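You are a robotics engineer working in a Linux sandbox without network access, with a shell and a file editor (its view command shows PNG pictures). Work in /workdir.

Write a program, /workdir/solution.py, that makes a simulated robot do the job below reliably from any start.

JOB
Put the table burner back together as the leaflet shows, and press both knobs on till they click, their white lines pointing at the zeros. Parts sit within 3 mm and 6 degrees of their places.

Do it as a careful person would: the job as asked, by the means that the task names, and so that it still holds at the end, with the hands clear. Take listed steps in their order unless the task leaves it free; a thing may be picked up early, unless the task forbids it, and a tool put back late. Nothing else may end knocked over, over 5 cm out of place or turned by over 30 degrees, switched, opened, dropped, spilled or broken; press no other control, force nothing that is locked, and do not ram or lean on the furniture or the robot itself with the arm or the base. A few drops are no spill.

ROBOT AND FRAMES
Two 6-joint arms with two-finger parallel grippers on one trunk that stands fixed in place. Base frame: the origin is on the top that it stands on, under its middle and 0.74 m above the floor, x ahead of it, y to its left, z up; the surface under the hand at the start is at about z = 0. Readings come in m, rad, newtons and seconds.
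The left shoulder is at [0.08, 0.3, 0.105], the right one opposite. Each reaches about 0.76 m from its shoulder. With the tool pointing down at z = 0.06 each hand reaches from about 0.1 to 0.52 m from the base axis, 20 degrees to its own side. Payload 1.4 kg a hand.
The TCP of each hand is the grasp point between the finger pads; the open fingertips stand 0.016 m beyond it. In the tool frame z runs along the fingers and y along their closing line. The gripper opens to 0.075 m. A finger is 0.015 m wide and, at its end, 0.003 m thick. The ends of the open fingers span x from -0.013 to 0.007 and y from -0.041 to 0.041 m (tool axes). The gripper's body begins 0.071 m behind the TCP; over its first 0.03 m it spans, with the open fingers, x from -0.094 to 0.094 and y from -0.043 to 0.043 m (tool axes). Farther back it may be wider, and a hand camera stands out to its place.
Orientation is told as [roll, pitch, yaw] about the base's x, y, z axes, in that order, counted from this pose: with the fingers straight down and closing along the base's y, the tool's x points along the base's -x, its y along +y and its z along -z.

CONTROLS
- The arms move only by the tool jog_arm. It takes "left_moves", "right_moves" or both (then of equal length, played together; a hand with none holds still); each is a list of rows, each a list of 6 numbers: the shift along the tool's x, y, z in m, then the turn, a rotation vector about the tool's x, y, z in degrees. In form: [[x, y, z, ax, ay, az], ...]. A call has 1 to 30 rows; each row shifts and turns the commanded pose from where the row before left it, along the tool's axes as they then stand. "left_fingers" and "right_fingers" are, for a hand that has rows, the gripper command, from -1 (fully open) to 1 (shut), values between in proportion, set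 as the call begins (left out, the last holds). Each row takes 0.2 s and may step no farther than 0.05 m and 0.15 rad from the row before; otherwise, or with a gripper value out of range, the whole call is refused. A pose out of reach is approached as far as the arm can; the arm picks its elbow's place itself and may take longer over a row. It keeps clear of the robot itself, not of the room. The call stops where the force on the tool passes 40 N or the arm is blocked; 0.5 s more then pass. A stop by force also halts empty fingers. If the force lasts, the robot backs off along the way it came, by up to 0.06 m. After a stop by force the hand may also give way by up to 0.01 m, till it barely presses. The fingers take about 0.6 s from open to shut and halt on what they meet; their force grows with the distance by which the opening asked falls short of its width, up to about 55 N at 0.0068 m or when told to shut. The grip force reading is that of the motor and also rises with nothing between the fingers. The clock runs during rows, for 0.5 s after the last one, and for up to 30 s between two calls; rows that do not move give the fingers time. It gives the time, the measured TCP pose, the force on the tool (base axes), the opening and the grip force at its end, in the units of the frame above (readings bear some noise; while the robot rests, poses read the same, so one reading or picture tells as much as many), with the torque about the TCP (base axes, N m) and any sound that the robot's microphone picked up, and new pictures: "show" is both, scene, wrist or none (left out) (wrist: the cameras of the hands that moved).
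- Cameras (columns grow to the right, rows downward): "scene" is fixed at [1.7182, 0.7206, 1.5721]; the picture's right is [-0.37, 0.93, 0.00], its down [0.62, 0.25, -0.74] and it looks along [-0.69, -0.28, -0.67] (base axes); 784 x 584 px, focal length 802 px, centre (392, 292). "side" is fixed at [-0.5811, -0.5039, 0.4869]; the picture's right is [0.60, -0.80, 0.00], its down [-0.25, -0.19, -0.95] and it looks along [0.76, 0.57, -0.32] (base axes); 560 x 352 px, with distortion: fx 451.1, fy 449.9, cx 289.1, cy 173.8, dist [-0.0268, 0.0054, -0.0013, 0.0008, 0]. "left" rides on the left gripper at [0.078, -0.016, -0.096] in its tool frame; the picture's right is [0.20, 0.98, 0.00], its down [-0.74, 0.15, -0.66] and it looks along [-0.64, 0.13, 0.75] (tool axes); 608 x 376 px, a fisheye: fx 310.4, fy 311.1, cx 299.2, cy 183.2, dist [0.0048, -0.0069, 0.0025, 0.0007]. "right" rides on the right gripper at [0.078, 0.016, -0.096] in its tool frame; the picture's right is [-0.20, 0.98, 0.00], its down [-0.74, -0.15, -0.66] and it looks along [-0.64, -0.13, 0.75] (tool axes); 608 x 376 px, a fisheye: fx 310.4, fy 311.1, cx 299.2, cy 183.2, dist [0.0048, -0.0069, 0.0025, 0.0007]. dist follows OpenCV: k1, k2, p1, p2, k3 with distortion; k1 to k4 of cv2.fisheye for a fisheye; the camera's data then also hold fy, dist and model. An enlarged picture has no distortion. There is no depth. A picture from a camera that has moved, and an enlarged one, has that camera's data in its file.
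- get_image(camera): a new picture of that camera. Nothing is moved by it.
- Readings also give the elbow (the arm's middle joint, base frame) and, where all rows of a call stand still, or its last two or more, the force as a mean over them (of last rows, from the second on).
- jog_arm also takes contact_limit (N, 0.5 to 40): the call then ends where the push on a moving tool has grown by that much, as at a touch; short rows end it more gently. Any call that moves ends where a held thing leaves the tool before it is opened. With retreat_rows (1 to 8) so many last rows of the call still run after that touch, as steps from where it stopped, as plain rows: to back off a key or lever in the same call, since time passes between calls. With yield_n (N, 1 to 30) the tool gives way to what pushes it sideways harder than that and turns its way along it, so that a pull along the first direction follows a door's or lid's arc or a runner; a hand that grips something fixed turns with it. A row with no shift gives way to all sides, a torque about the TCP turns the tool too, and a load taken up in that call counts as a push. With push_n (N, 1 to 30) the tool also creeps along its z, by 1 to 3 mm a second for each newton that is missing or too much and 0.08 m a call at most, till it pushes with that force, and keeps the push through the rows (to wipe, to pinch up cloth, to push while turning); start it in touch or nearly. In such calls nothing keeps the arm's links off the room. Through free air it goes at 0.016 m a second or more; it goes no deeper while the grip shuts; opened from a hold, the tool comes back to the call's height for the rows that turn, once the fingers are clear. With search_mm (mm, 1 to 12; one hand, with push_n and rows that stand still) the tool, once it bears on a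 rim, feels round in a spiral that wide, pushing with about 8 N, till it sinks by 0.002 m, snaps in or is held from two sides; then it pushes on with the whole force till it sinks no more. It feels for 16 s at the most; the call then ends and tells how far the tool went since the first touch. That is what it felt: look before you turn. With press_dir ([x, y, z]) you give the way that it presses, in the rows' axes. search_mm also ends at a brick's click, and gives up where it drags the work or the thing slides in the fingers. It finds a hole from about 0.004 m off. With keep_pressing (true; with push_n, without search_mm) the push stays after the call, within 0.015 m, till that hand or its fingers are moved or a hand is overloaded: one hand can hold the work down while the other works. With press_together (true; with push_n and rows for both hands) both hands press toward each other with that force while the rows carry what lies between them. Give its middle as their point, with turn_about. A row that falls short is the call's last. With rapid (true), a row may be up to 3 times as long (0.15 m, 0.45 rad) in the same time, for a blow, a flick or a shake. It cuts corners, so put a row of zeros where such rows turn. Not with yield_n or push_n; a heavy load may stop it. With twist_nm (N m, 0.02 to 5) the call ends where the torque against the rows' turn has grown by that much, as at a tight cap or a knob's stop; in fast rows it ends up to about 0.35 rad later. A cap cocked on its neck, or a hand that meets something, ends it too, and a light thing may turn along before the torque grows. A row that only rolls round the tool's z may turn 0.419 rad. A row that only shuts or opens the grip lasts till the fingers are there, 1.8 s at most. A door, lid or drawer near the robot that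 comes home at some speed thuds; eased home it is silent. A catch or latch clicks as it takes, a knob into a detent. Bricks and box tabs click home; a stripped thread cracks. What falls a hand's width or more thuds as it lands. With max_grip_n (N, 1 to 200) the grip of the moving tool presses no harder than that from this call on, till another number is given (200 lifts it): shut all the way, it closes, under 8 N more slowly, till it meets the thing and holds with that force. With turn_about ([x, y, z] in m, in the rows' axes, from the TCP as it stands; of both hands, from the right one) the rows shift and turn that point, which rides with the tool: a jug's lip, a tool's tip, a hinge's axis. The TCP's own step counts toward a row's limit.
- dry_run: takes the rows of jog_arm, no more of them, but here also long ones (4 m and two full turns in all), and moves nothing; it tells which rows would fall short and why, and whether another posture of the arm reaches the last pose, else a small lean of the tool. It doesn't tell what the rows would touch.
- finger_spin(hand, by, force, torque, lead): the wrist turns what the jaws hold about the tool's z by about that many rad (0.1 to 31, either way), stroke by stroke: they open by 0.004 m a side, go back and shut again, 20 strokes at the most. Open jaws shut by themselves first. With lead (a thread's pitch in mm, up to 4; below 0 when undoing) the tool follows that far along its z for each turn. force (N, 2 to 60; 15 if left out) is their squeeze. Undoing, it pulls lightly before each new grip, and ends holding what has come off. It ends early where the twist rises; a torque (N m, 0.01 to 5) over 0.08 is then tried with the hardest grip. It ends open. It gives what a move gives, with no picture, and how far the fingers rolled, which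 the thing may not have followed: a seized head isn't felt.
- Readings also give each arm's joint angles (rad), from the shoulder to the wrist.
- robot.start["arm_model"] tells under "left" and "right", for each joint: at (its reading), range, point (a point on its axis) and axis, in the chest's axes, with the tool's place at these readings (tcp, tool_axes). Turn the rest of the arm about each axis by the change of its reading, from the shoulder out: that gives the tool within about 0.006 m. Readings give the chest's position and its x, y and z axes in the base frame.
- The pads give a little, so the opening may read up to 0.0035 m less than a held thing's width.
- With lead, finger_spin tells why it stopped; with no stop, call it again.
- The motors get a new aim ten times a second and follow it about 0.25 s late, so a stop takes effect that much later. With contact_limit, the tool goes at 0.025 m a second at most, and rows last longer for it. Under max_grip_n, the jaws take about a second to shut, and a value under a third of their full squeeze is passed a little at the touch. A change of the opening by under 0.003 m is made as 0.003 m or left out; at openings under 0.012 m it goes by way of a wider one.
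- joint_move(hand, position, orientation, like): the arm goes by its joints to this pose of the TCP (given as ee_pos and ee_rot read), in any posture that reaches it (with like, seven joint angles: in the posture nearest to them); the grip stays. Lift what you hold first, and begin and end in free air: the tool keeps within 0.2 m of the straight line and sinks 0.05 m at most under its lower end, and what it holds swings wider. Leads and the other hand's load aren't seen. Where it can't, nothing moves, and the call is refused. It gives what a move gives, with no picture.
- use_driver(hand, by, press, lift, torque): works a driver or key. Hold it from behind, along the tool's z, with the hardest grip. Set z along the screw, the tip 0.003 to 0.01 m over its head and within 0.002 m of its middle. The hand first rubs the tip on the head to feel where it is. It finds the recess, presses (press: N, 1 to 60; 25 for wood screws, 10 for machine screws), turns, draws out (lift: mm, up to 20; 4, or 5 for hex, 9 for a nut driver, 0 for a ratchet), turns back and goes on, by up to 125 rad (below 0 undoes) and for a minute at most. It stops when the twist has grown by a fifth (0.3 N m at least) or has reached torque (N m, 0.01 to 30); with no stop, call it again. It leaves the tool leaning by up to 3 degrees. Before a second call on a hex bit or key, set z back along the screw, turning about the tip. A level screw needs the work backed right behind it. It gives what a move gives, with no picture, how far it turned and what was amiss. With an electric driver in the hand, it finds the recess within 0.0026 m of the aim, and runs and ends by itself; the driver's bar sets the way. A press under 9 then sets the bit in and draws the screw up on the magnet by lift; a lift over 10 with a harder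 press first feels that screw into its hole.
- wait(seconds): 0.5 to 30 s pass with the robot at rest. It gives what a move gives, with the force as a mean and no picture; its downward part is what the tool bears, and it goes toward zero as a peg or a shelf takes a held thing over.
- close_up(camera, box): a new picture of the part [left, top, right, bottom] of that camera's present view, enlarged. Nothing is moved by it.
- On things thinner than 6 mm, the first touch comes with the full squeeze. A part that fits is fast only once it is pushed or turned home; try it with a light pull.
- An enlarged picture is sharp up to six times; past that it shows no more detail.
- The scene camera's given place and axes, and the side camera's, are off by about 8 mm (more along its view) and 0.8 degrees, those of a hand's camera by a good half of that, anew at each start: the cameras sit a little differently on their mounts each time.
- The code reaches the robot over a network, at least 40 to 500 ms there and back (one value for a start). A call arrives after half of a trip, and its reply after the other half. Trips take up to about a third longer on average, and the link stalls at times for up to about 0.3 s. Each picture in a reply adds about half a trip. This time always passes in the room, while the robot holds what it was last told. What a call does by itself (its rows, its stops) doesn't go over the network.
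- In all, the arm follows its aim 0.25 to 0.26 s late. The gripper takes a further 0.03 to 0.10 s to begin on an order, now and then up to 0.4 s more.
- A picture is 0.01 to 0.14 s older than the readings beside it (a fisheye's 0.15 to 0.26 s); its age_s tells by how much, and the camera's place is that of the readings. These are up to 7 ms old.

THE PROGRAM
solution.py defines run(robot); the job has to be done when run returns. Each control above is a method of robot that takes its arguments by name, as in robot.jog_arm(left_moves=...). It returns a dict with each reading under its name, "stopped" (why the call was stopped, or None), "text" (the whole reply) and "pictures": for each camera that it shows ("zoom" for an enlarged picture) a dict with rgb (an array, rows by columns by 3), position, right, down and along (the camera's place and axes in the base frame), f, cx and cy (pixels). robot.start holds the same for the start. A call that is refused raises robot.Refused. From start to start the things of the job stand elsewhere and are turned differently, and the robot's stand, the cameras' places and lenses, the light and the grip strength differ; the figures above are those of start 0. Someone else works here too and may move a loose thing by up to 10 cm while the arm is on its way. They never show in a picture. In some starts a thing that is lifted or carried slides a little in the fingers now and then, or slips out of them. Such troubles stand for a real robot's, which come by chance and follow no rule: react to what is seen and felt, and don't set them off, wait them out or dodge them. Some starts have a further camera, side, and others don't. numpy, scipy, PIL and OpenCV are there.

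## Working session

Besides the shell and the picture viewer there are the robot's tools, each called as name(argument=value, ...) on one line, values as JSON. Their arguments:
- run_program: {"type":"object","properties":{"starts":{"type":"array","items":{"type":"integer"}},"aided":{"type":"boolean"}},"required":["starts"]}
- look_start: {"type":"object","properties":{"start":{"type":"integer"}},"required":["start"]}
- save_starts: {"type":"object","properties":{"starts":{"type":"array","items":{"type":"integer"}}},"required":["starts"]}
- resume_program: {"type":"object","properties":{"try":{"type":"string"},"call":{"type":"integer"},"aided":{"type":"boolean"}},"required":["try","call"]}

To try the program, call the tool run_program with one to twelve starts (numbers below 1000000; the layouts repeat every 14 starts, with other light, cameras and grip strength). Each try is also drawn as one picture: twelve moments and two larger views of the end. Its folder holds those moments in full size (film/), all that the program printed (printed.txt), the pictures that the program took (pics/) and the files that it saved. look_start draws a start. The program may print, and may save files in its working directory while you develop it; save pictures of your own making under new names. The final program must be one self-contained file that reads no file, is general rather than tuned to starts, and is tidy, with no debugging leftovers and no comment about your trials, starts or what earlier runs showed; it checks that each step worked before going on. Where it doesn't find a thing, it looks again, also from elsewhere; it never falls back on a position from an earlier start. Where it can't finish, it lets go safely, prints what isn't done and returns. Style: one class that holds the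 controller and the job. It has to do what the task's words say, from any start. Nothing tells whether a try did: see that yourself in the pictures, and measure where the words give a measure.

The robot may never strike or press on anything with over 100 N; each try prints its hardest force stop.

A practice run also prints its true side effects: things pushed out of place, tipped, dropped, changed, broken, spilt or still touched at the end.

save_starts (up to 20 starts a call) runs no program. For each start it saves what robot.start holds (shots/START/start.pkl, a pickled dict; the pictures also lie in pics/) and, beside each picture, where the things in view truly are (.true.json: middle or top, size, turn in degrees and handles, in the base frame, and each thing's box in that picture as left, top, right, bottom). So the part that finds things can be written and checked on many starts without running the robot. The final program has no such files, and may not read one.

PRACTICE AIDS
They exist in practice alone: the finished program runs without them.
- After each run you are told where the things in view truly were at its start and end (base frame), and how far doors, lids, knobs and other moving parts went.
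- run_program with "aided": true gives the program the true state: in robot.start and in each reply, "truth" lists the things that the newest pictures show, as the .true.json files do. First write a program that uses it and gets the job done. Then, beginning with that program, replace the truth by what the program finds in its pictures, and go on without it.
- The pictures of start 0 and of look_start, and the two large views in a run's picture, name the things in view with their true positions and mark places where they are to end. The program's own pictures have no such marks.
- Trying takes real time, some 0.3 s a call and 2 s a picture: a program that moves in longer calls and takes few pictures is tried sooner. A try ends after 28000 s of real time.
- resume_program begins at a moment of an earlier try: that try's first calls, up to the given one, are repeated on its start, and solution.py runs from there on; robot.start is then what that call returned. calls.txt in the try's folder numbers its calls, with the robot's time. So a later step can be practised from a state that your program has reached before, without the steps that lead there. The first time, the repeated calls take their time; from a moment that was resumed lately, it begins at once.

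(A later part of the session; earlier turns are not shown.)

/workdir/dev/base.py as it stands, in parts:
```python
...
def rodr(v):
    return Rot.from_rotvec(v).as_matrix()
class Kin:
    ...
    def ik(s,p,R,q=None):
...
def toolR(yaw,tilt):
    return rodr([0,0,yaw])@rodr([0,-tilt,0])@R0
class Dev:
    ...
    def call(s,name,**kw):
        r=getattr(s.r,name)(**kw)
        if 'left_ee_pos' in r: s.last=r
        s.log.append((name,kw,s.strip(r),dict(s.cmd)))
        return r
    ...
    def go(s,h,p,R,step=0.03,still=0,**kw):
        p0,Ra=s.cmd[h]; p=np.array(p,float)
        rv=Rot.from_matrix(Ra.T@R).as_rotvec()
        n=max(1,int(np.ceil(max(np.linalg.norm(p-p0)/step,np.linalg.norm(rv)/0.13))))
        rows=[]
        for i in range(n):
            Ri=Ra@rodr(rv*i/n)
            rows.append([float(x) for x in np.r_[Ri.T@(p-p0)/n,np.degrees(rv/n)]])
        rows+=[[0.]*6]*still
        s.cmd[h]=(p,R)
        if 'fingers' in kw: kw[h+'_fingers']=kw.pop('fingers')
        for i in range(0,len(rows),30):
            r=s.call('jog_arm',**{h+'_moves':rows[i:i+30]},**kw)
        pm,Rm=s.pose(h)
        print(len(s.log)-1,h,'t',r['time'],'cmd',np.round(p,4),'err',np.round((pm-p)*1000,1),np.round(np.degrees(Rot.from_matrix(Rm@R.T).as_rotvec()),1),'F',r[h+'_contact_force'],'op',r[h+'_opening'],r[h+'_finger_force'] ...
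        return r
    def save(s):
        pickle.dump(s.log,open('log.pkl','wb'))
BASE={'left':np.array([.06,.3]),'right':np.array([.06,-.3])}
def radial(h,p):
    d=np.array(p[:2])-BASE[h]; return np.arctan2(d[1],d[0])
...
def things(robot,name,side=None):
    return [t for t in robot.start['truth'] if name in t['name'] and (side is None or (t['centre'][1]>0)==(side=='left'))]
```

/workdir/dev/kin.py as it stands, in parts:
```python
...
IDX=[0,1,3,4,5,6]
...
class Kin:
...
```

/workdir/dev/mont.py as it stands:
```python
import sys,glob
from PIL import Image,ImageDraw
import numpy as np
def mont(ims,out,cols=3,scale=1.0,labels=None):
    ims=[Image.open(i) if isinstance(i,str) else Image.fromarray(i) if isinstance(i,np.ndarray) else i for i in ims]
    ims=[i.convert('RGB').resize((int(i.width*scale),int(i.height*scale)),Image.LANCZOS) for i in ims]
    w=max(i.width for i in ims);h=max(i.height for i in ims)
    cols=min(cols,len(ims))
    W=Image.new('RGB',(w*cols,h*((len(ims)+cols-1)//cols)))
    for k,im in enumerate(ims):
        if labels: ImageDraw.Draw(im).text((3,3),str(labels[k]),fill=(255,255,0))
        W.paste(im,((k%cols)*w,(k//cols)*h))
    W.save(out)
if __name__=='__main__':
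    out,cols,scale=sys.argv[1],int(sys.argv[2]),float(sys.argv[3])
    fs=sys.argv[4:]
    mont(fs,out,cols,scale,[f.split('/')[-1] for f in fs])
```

View /workdir/pics/m4.png

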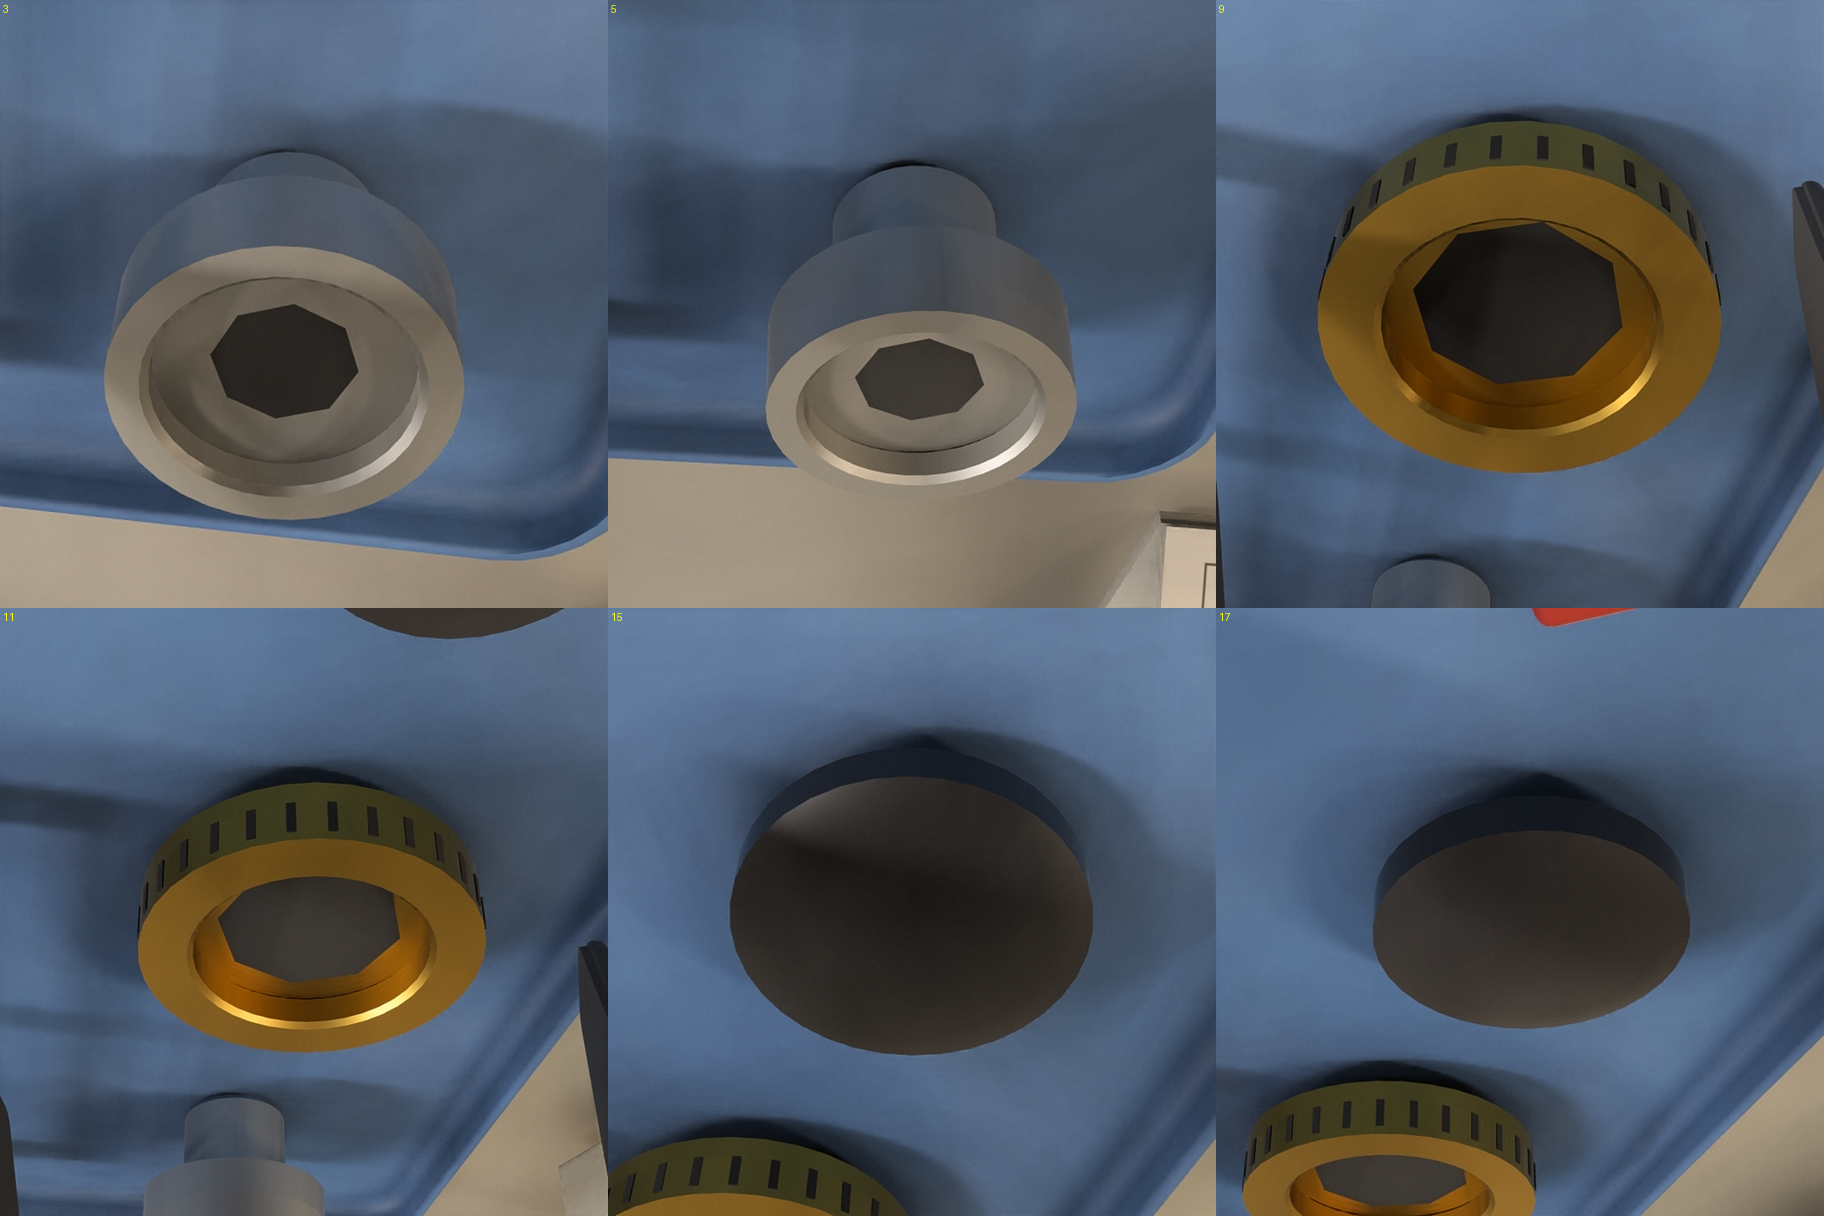

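View /workdir/pics/m6.png

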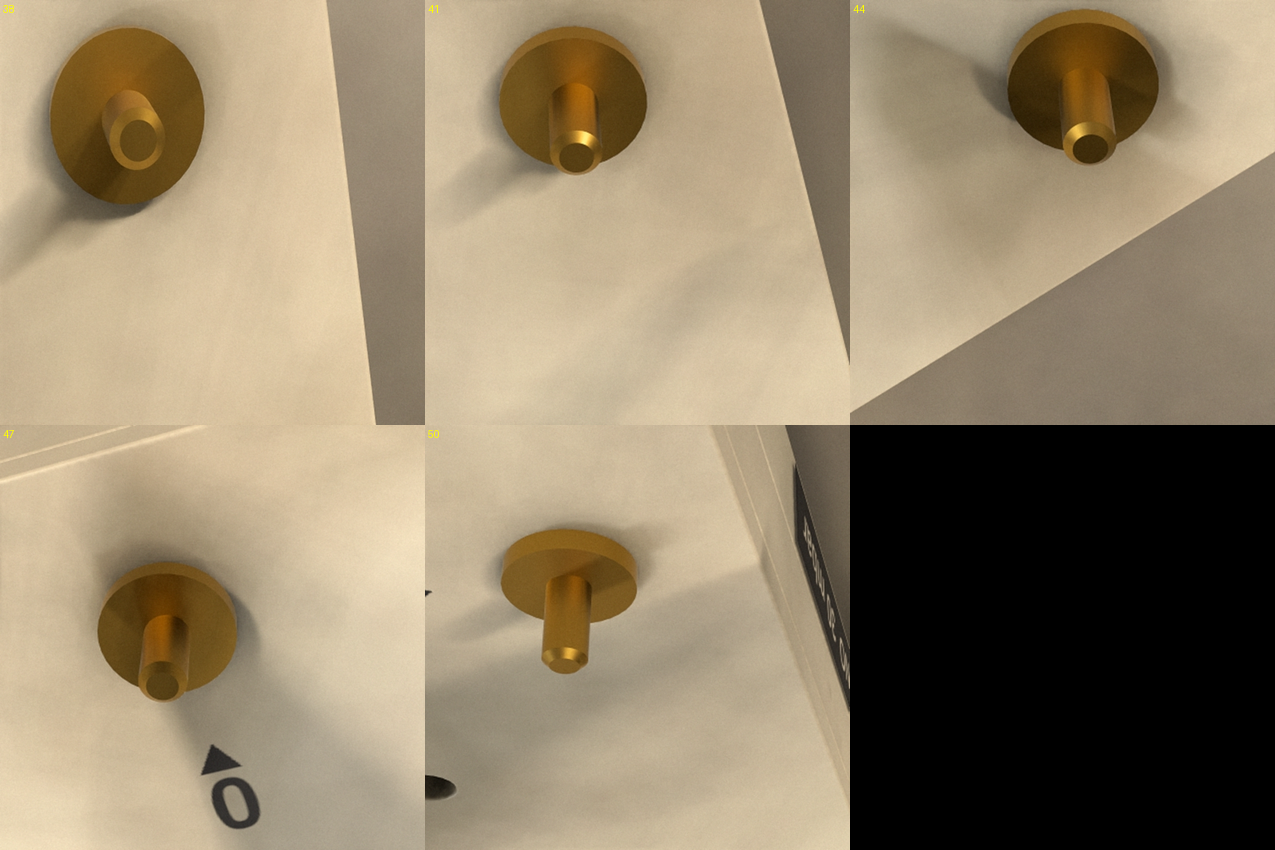

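```bash
cd /workdir/dev && python3 - <<'EOF'
import pickle,glob
L=pickle.load(open(glob.glob('../runs/005*/log.pkl')[0],'rb'))
for i in (20,22,53):
    print(i,[l for l in L[i][2]['text'].split('\n') if not l.startswith(('left','chest'))])
print(L[22][2].keys())
print(L[21][2].keys())
EOF
```

```text
20 ['time: 20.6', 'right_ee_pos: [0.1626, -0.2154, 0.0734]', 'right_ee_rot: [-0.004, 0.0, 0.686]', 'right_contact_force: [1.0, 1.4, 0.4]', 'right_moment: [0.01, 0.03, -0.02]', 'right_opening: 0.0749', 'right_finger_force: 0.0', 'right_joint angles: [0.691, -0.356, 0.0, 2.321, 1.176, 1.574, 0.005]', 'right_elbow: [0.0049, -0.3461, 0.3529]', "right hand out of reach, approached as far as the arm can: row 2 (row 2: the arm would meet the robot's body; short by 0.018 m and 0.0 rad)", "right joints allow a turn about the tool's z of: [1.92, 0.0]", 'head pan, tilt: [0.183, 1.018]']
22 ['time: 22.0', 'right_ee_pos: [0.1626, -0.2154, 0.0734]', 'right_ee_rot: [-0.004, 0.0, 0.686]', 'right_contact_force: [0.6, 1.1, 0.9]', 'right_moment: [-0.01, -0.02, -0.01]', 'right_opening: 0.0749', 'right_finger_force: 0.1', 'right_joint angles: [0.691, -0.354, 0.0, 2.321, 1.176, 1.574, 0.005]', 'right_elbow: [0.0049, -0.3461, 0.3529]', "right hand out of reach, approached as far as the arm can: row 1 (row 1: the arm would meet the robot's body; short by 0.007 m and 0.122 rad)", "right joints allow a turn about the tool's z of: [1.92, 0.0]", 'head pan, tilt: [0.183, 1.018]']
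53 ['time: 61.1', 'right_ee_pos: [0.3191, -0.1612, 0.0728]', 'right_ee_rot: [-0.332, 0.316, 0.101]', 'right_contact_force: [2.0, -2.6, 8.6]', 'right_mean force: [-14.17, -16.52, 25.36]', 'right_moment: [0.43, -0.26, -0.05]', 'right_opening: 0.0746', 'right_finger_force: 0.0', 'right_joint angles: [0.531, 0.651, 0.0, 1.316, 1.597, 1.745, 0.414]', 'right_elbow: [0.2151, -0.209, 0.315]', "right joints allow a turn about the tool's z of: [0.0, 0.0]", 'head pan, tilt: [0.183, 1.018]', 'stops so far: 1', 'stopped in row 10 (right hand): the arm was blocked (hand on something outside); the commanded pose is now the measured one']
dict_keys(['stopped', 'text', 'time', 'left_ee_pos', 'left_ee_rot', 'left_contact_force', 'left_moment', 'left_opening', 'left_finger_force', 'left_joint angles', 'left_elbow', 'right_ee_pos', 'right_ee_rot', 'right_contact_force', 'right_moment', 'right_opening', 'right_finger_force', 'right_joint angles', 'right_elbow', 'right hand out of reach, approached as far as the arm can', "right joints allow a turn about the tool's z of", 'chest position', 'chest axes', 'head pan, tilt', 'truth', 'pictures'])
dict_keys(['stopped', 'text', '5.31 times; it has an f, cx and cy of its own', 'truth', 'pictures'])
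```

View /workdir/pics/m5.png

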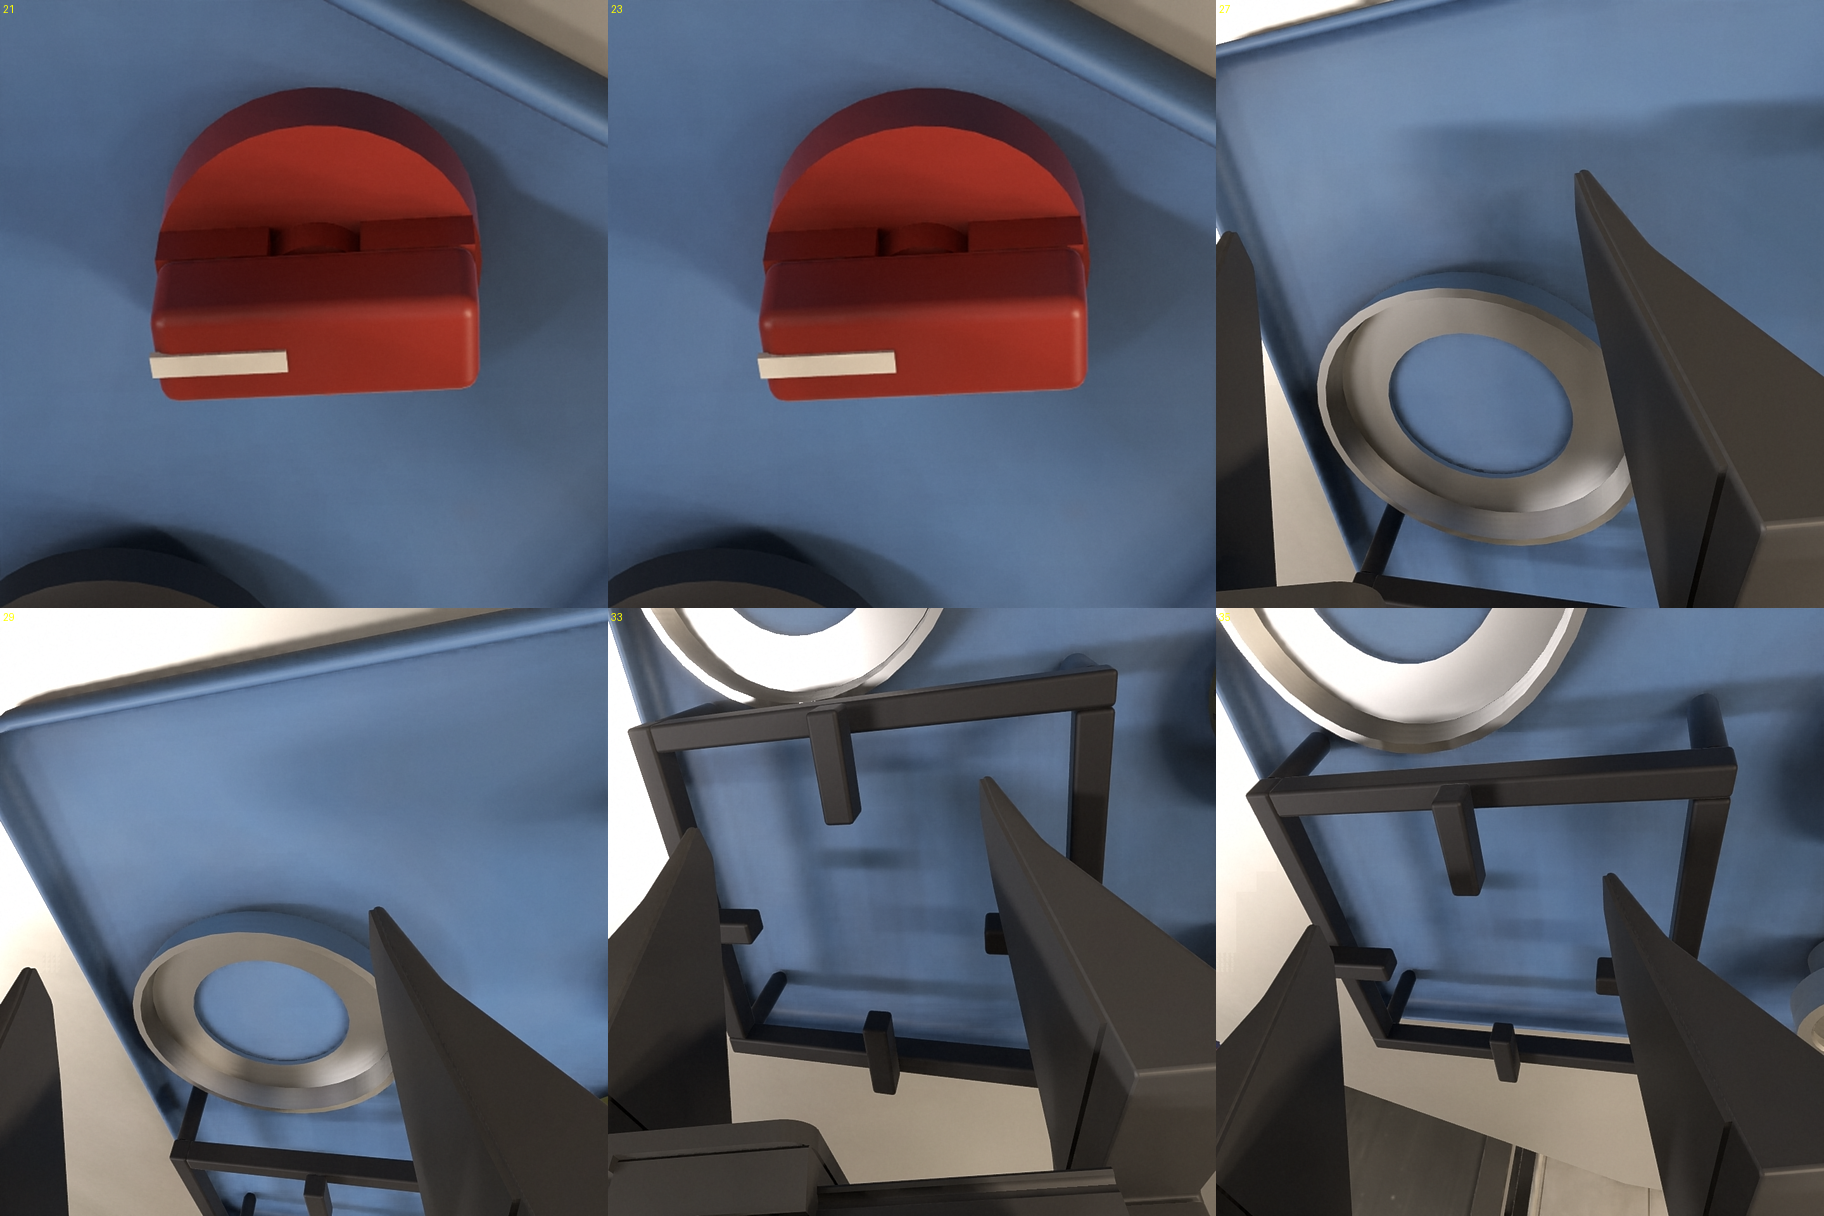

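```bash
mkdir -p /workdir/src && cd /workdir
cat > src/a_geometry.py <<'EOF'
from types import SimpleNamespace as Record

import cv2
import numpy as np
from scipy.optimize import least_squares
from scipy.spatial.transform import Rotation

MM = 0.001
DEG = np.pi / 180
UP = np.array([0.0, 0.0, 1.0])
TOOL_DOWN = np.diag([-1.0, 1.0, -1.0])


# ---------------------------------------------------------------- poses

def turn(vector):
    """Rotation matrix of a rotation vector."""
    return cv2.Rodrigues(np.asarray(vector, float))[0]


def turn_vector(matrix):
    return Rotation.from_matrix(matrix[:3, :3]).as_rotvec()


def pose(position=(0, 0, 0), axes=None):
    result = np.eye(4)
    result[:3, 3] = position
    if axes is not None:
        result[:3, :3] = axes
    return result


def level_pose(position, yaw=0.0):
    return pose(position, turn(UP * yaw))


def inverse(frame):
    return pose(-frame[:3, :3].T @ frame[:3, 3], frame[:3, :3].T)


def carry(frame, points):
    """Points given in a frame, in that frame's parent."""
    return np.asarray(points, float) @ frame[:3, :3].T + frame[:3, 3]


def shifted(frame, shift):
    return pose(frame[:3, 3] + shift, frame[:3, :3])


def twist_pose(twist):
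    return pose(twist[:3], turn(twist[3:]))


def pose_twist(frame):
    return np.r_[frame[:3, 3], turn_vector(frame)]


def yaw_of(frame):
    return np.arctan2(frame[1, 0] - frame[0, 1], frame[0, 0] + frame[1, 1])


def tilt_of(frame):
    return np.arccos(np.clip(frame[2, 2], -1, 1))


def wrap(angle, period=2 * np.pi):
    return (angle + period / 2) % period - period / 2


def heading(angle):
    return np.array([np.cos(angle), np.sin(angle), 0.0])
EOF
cat > src/b_vision.py <<'EOF'


# ---------------------------------------------------------------- pictures

def make_view(picture):
    """A picture with its lens, its camera's pose as read, and log tones for edge finding."""
    axes = np.column_stack([picture["right"], picture["down"], picture["along"]])
    rgb = np.asarray(picture["rgb"])
    return Record(
        rgb=rgb,
        tone=np.log(cv2.GaussianBlur(rgb.astype(np.float32), (0, 0), 0.7) + 20),
        read=pose(picture["position"], Rotation.from_matrix(axes).as_matrix()),
        focal=np.array([picture["f"], picture.get("fy", picture["f"])]),
        centre=np.array([picture["cx"], picture["cy"]]) - 0.5,
        fisheye=np.asarray(picture["dist"]) if picture.get("model") == "fisheye" else None)


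def project(view, points):
    """Pixels of points given in the camera's frame."""
    flat, depth = points[..., :2], points[..., 2:]
    if view.fisheye is None:
        return view.centre + view.focal * flat / np.maximum(depth, 1e-4)
    radius = np.linalg.norm(flat, axis=-1, keepdims=True) + 1e-12
    angle = np.minimum(np.arctan2(radius, depth), 1.6)
    bent = angle * np.polyval(np.r_[view.fisheye[::-1], 1], angle ** 2)
    return view.centre + view.focal * flat * bent / radius


def rays(view, pixels):
    """Directions, in the camera's frame, that pixels look along."""
    flat = (np.asarray(pixels, float) - view.centre) / view.focal
    bent = np.linalg.norm(flat, axis=-1, keepdims=True) + 1e-12
    angle = np.arctan(bent)
    if view.fisheye is not None:
        angle = bent
        for _ in range(4):
            angle = bent / np.polyval(np.r_[view.fisheye[::-1], 1], angle ** 2)
    return np.concatenate([flat / bent * np.sin(angle), np.cos(angle)], axis=-1)


def inside(view, pixels, margin=3):
    size = np.array(view.rgb.shape[1::-1])
    return np.all((pixels > margin) & (pixels < size - 1 - margin), axis=-1)


def sample(image, pixels):
    """Interpolated values of an image at an array of pixels."""
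    flat = pixels.reshape(-1, 2).astype(np.float32)
    padded = np.pad(flat, ((0, -len(flat) % 256 if len(flat) else 256), (0, 0))).reshape(-1, 256, 2)
    values = cv2.remap(image, padded, None, cv2.INTER_LINEAR, borderMode=cv2.BORDER_REPLICATE)
    return values.reshape(-1, *image.shape[2:])[:len(flat)].reshape(pixels.shape[:-1] + image.shape[2:])


def edge_normals(view, points, tangents):
    """Pixels of edge points, and the unit normals of the edges in the picture."""
    pixels = project(view, points)
    along = project(view, points + 1e-4 * tangents) - pixels
    along /= np.linalg.norm(along, axis=-1, keepdims=True) + 1e-12
    return pixels, np.stack([-along[..., 1], along[..., 0]], axis=-1)


def edge_peaks(view, pixels, normals, reach):
    """Offsets (pixels) and strengths (0 to 1) of the picture's edges along each normal."""
    steps = np.arange(-reach - 3, reach + 4)
    line = pixels[:, None] + steps[:, None] * normals[:, None]
    aside = 1.5 * normals[:, None, ::-1] * [1, -1]
    profile = sum(sample(view.tone, line + k * aside) for k in (-1, 0, 1)) / 3
    slope = np.linalg.norm(profile[:, 2:] - profile[:, :-2], axis=-1)
    before, here, after = slope[:, 1:-3], slope[:, 2:-2], slope[:, 3:-1]
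    crisp = np.maximum(here - 0.7 * np.minimum(slope[:, :-4], slope[:, 4:]) - 0.015, 0)
    strength = crisp / (crisp + 0.06) * ((here >= before) & (here > after))
    fraction = 0.5 * (after - before) / np.maximum(2 * here - before - after, 1e-6)
    return steps[3:-3] + np.clip(fraction, -0.5, 0.5), strength
EOF
cat > dev/meas.py <<'EOF'
import pickle,glob
exec(open('/workdir/src/a_geometry.py').read()); exec(open('/workdir/src/b_vision.py').read())
def circ(x,y,r,z,n=40,a0=0,a1=2*np.pi):
    a=np.linspace(a0,a1,n,endpoint=False)
    return np.c_[x+r*np.cos(a),y+r*np.sin(a),z+0*a]*MM,np.c_[-np.sin(a),np.cos(a),0*a]
def line(a,b,n=30):
    a=np.array(a)*MM;b=np.array(b)*MM;t=(np.arange(n)+.5)/n
    return a+t[:,None]*(b-a),np.tile((b-a)/np.linalg.norm(b-a),(n,1))
def cat(l): return np.vstack([a for a,b in l]),np.vstack([b for a,b in l])
def fit(view,T,P,D,sigmas=(12,8,5,3,2,1.2,.8,.8),mask=None,prior=(.02,.2)):
    T=T.copy()
    for s in sigmas:
        for it in range(3):
            px,n=edge_normals(view,carry(T,P),D@T[:3,:3].T)
            ok=inside(view,px)
            if mask is not None: ok&=sample(mask,px)==0
            px,n,p=px[ok],n[ok],P[ok]
            off,st=edge_peaks(view,px,n,int(2.5*s)+1)
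            w=st*np.exp(-.5*(off/s)**2); k=w.argmax(1); i=np.arange(len(k)); r=off[i,k]; w=w[i,k]
            J=np.stack([((project(view,carry(T@twist_pose(e*1e-5),p))-px)*n).sum(1)/1e-5 for e in np.eye(6)],1)
            H=(J.T*w)@J/s**2+np.diag(np.repeat(1/np.array(prior)**2,3))
            T=T@twist_pose(np.linalg.solve(H,(J.T*w)@r/s**2))
    return T,w.mean(),np.sqrt((w*r*r).sum()/w.sum())
def score(view,T,P,D,s=.7):
    px,n=edge_normals(view,carry(T,P),D@T[:3,:3].T)
    ok=inside(view,px)
    if not ok.any(): return 0
    off,st=edge_peaks(view,px[ok],n[ok],2)
    return (st*np.exp(-.5*(off/s)**2)).max(1).sum()/len(P)
def scan(VT,x,y,rs,zs,top=8):
    from scipy.ndimage import maximum_filter
    S=np.array([[np.mean([score(v,T,*circ(x,y,r,z,60)) for v,T in VT]) for z in zs] for r in rs])
    pk=np.argwhere(S==maximum_filter(S,5)); pk=sorted(pk,key=lambda k:-S[tuple(k)])[:top]
    return [(round(float(rs[i]),2),round(float(zs[j]),2),round(float(S[i,j]),2)) for i,j in pk]
def draw(view,T,P,im=None,col=(255,0,255)):
    im=view.rgb.copy() if im is None else im
    for u,v in project(view,carry(T,P)):
        if 0<=u<im.shape[1]-1 and 0<=v<im.shape[0]-1: im[int(round(v)),int(round(u))]=col
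    return im
def load(n): return pickle.load(open(glob.glob(f'/workdir/runs/{n:03d}*/log.pkl')[0],'rb'))
HOLES=[(s*78+a,28+b) for s in (-1,1) for a in (-60,60) for b in (-60,60)]
EOF
cd dev && cat > m1.py <<'EOF'
from meas import *
from mont import mont
L=load(3);L5=load(5)
B=level_pose([.296,.051,0],166*DEG)
Z=50
M=cat([circ(x,y,4.75,Z,16) for x,y in HOLES]+[line((-160,s*105,Z),(160,s*105,Z),60) for s in(-1,1)]+[line((s*160,-105,Z),(s*160,105,Z),40) for s in(-1,1)])
ims=[];out=[]
for tag,LL,idx in (('a',L,[2,3,4,5,6,7,9]),('b',L5,[37,40,43,46,49])):
  for i in idx:
    v=make_view(list(LL[i][2]['pictures'].values())[0])
    T0=inverse(v.read)@B
    mask=cv2.dilate(cv2.morphologyEx((v.rgb.max(2)<90).astype(np.uint8),cv2.MORPH_OPEN,np.ones((25,25))),np.ones((15,15)))
    rng=np.random.default_rng(0)
    best=max((fit(v,twist_pose(rng.normal(size=6)*([.003]*3+[.03]*3))@T0,*M,mask=mask) for k in range(12)),key=lambda r:r[1])
    T=best[0];cam=B@inverse(T)
    print(tag,i,round(best[1],2),round(best[2],2),'dpos',np.round((cam-v.read)[:3,3]*1000,1),'drot',np.round(turn_vector(cam[:3,:3]@v.read[:3,:3].T)/DEG,2),'in cam',np.round(pose_twist(inverse(v.read)@cam)*([1000]*3+[1/DEG]*3),1))
    ims.append(draw(v,T,M[0],draw(v,T0,M[0],col=(0,255,0)))[:376]);out.append((tag,i,T))
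pickle.dump(out,open('burner_fits.pkl','wb'))
mont(ims[:2]+ims[8:10],'../pics/m2.png',2)
EOF
time python3 m1.py
```

```text
a 2 0.75 0.33 dpos [ 5.6 -2.3 13. ] drot [ 4.91 -0.85  0.54] in cam [ 0.7 13.5 -4.7  1.9  3.6  2.9]
a 3 0.78 0.28 dpos [ 3.8 -2.9 12.9] drot [ 4.96 -0.26  0.48] in cam [-1.3 12.9 -4.5  2.1  3.3  3.1]
a 4 0.73 0.29 dpos [ 1.8 -0.9 11. ] drot [ 4.97 -0.36  1.57] in cam [-0.6 10.5 -3.6  2.1  3.7  3.1]
a 5 0.77 0.23 dpos [ 2.6  0.5 10.9] drot [ 4.88 -0.65  1.3 ] in cam [ 1.1 10.5 -3.9  2.2  3.4  3.1]
a 6 0.81 0.26 dpos [ 4.7  2.8 10.8] drot [ 4.83 -1.75  1.23] in cam [ 4.6 10.2 -4.5  2.3  3.5  3.3]
a 7 0.83 0.23 dpos [ 7.8 -2.4 12.3] drot [ 4.74 -2.18  0.17] in cam [ 4.  13.5 -4.6  2.   3.7  3.1]
a 9 0.74 0.45 dpos [ 8.5 -2.6 12.6] drot [ 4.8  -1.99  0.07] in cam [ 4.4 14.1 -4.4  2.1  3.6  3.1]
b 37 0.76 0.21 dpos [ 8.1 -3.  13.6] drot [ 4.74 -0.34  0.16] in cam [ 1.4 15.3 -4.6  2.   3.3  2.7]
b 40 0.69 0.24 dpos [11.  -6.6 13.9] drot [ 4.94 -0.61 -0.05] in cam [-0.4 18.8 -2.1  1.9  3.5  3.1]
b 43 0.82 0.2 dpos [7.1 1.  3.9] drot [ 4.78  0.46 -1.05] in cam [-3.7  7.2  1.1 -2.7  2.3  3.4]
b 46 0.79 0.26 dpos [ 2.4  0.6 17.6] drot [ 4.11 -1.64  1.46] in cam [  1.7  10.2 -14.5   4.4   0.4  -1.6]
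b 49 0.55 0.42 dpos [ 1.8 -6.8  6.9] drot [ 5.24 -0.61  0.48] in cam [-5.5  7.9  1.9  2.1  2.6  4.1]
real	0m5.063s
user	0m4.917s
sys	0m0.189s
```

```bash
cd /workdir/dev && cat > m2.py <<'EOF'
from meas import *
from mont import mont
from kin import Kin,IDX
L=load(3);L5=load(5);LL={'a':L,'b':L5}
F={(t,i):T for t,i,T in pickle.load(open('burner_fits.pkl','rb'))}
V=lambda t,i: make_view(list(LL[t][i][2]['pictures'].values())[0])
VT=[(V(*k),T) for k,T in F.items()]
print('hole',scan(VT,18,-32,np.arange(3.5,6,.1),[49,49.5,50,50.5]))
z=[(V('a',9),F['a',9]),(V('a',8),F['a',9]),(V('a',2),F['a',2]),(V('a',6),F['a',6])]
print('collar S',scan(z,78,28,np.arange(9,31,.25),np.arange(48,60,.5)))
z=[(V('a',i),F['a',i]) for i in (3,4,5)]
print('collar L',scan(z,-78,28,np.arange(9,31,.25),np.arange(48,60,.5)))
z=[(V('b',i+k),F['b',i]) for i in (37,40,43,46) for k in (2,)]
print('spindle',scan(z,78,-80,np.arange(1.5,10,.25),np.arange(48,68,.5)))
k=Kin(L[0][2],'left');B=level_pose([.296,.051,0],166*DEG)
D=[]
for (t,i),T in F.items():
    if LL[t][i][0]!='jog_arm' or i==49: continue
    q=np.array(LL[t][i][2]['left_joint angles'])[IDX]; v=V(t,i)
    D.append((q,v.read,B@inverse(T)))
    print(np.round((k.fk(q)[0]-LL[t][i][2]['left_ee_pos'])*1000,1),end=' ')
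def fk(q): p,R=k.fk(q); return pose(p,Rotation.from_matrix(R).as_matrix())
def res(x):
    o=[]
    for q,read,cam in D:
        pred=twist_pose(x[12:18])@fk(q+x[:6])@inverse(fk(q))@read@twist_pose(x[6:12])
        o.append(pose_twist(inverse(cam)@pred)/([.0005]*3+[.003]*3))
    return np.r_[np.concatenate(o),x[:6]/.05,x[6:9]/.004,x[9:12]/.007,x[12:15]/.003,x[15:]/.01]
r=least_squares(res,np.zeros(18));print();print(np.round(r.x[:6]/DEG,2),np.round(r.x[6:].reshape(2,6)*([1000]*3+[1/DEG]*3),2));print(np.round(r.fun[:-18].reshape(-1,6),1))
EOF
time python3 m2.py
```

```text
hole [(4.8, 50.0, 0.61)]
collar S [(12.5, 55.0, 0.66), (30.0, 55.0, 0.46), (11.75, 53.0, 0.4), (13.75, 57.0, 0.39), (28.5, 57.0, 0.38), (11.0, 58.0, 0.28), (10.25, 55.5, 0.25), (10.25, 49.0, 0.25)]
collar L [(16.0, 54.5, 0.69), (30.0, 54.5, 0.56), (28.5, 56.0, 0.44), (30.5, 51.0, 0.42), (17.25, 56.5, 0.39), (14.75, 52.5, 0.37), (11.25, 57.5, 0.3), (9.0, 59.5, 0.29)]
spindle [(2.0, 65.5, 0.45), (2.75, 64.5, 0.38), (1.75, 63.0, 0.37), (9.0, 53.5, 0.36), (3.0, 59.5, 0.3), (2.75, 53.5, 0.29), (2.75, 56.5, 0.29), (3.25, 50.5, 0.25)]
[ 0.   0.2 -0.1] [ 0.3  0.5 -0. ] [-0.1  0.1  0.2] [ 0.1  0.4 -0.1] [0.6 0.2 0. ] [0.2 0.1 0.3] [-0.1  0.1 -0.2] [-0.1 -0.2  0. ] [-0.3  0.2 -0.1] [0.6 0.2 0.4] 
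[-0.62  0.18  0.03  2.82  3.13  0.72] [[-1.94 11.03 -7.32  0.05  0.42  0.38]
 [ 5.77 -2.29 -6.35  0.19 -0.53 -1.16]]
[[-0.2  0.5  0.7  0.8 -0.4  0.5]
 [ 1.3  0.3  0.5 -0.5  1.1 -0.9]
 [ 0.8  1.2 -0.5 -0.5 -1.9 -0.5]
 [ 0.9  1.2  0.2 -0.7 -0.3 -0.5]
 [-0.7  0.6  0.6 -0.8 -0.3 -1.4]
 [-1.5  0.6 -0.6  0.9 -0.4  0. ]
 [-2.2 -0.7 -0.3 -0.5  1.6  1.7]
 [ 2.4 -8.  -4.5  0.5  0.9 -0.3]
 [-3.2  2.2  2.4  0.4  5.3 -4.4]
 [ 2.5  1.8  1.6  0.4 -6.   5.4]]
real	0m6.989s
user	0m6.856s
sys	0m0.253s
```

```bash
cd /workdir/dev && python3 - <<'EOF'
s=open('base.py').read()
s=s.replace("""        pm,Rm=s.pose(h)
""","""        pm,Rm=s.pose(h)
        if r['stopped'] or 'out of reach' in r['text']:
            s.cmd[h]=(pm,Rm); print('SHORT',[l for l in r['text'].split('\\n') if 'out of reach' in l])
""")
open('base.py','w').write(s)
EOF
cat base.py > ../solution.py && cat >> ../solution.py <<'EOF'
def run(robot):
    d=Dev(robot)
    try:
        b=things(robot,'table burner')[0];Rb=rodr([0,0,np.radians(b['yaw'])]);cb=np.r_[b['centre'][:2],0]
        rng=np.random.default_rng(1)
        for h in ('left','right'):
            k=Kin(robot.start,h); sg=1 if h=='left' else -1
            home=np.array([.28,.3*sg,.15])
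            for a in (-.5,.5):
                p=np.r_[BASE[h]+.2*np.array([np.cos(a),np.sin(a)]),.165]
                d.go(h,p,toolR(a,0),show='wrist')
            n=0;poses=[]
            while len(poses)<14:
                c=cb+Rb@np.r_[rng.uniform(-1,1,2)*[.1,.06],0]
                a=radial(h,c);dy=rng.uniform(-1.7,1.7)*(len(poses)%3>0);tilt=rng.uniform(0,.4);z=rng.uniform(.095,.17)
                p=np.r_[c[:2]-(.02+.15*tilt)*np.array([np.cos(a+dy),np.sin(a+dy)]),z]
                R=toolR(a+dy,tilt)
                if k.ik(p,R)[1]<1e-4 and np.linalg.norm(p[:2]-BASE[h])>.19 and p[0]<.4 and abs(dy+a-radial(h,p))<1.9: poses.append((dy,p,R))
            for dy,p,R in sorted(poses,key=lambda t:t[0]):
                d.go(h,p,R,still=1,show='wrist')
            d.go(h,home,toolR(0,0))
        d.go('left',[.30,.13,.15],toolR(-np.pi/2,np.radians(45)))
        for yaw,f in ((0,-1),(0,1),(np.pi/2,1),(np.pi/2,-1)):
            r=d.go('right',[.30,-.1,.11],toolR(yaw,0),fingers=f,still=3)
            d.call('close_up',camera='left',box=[180,60,420,300])
    finally:
        d.save()
EOF
```

```text
(no output)
```

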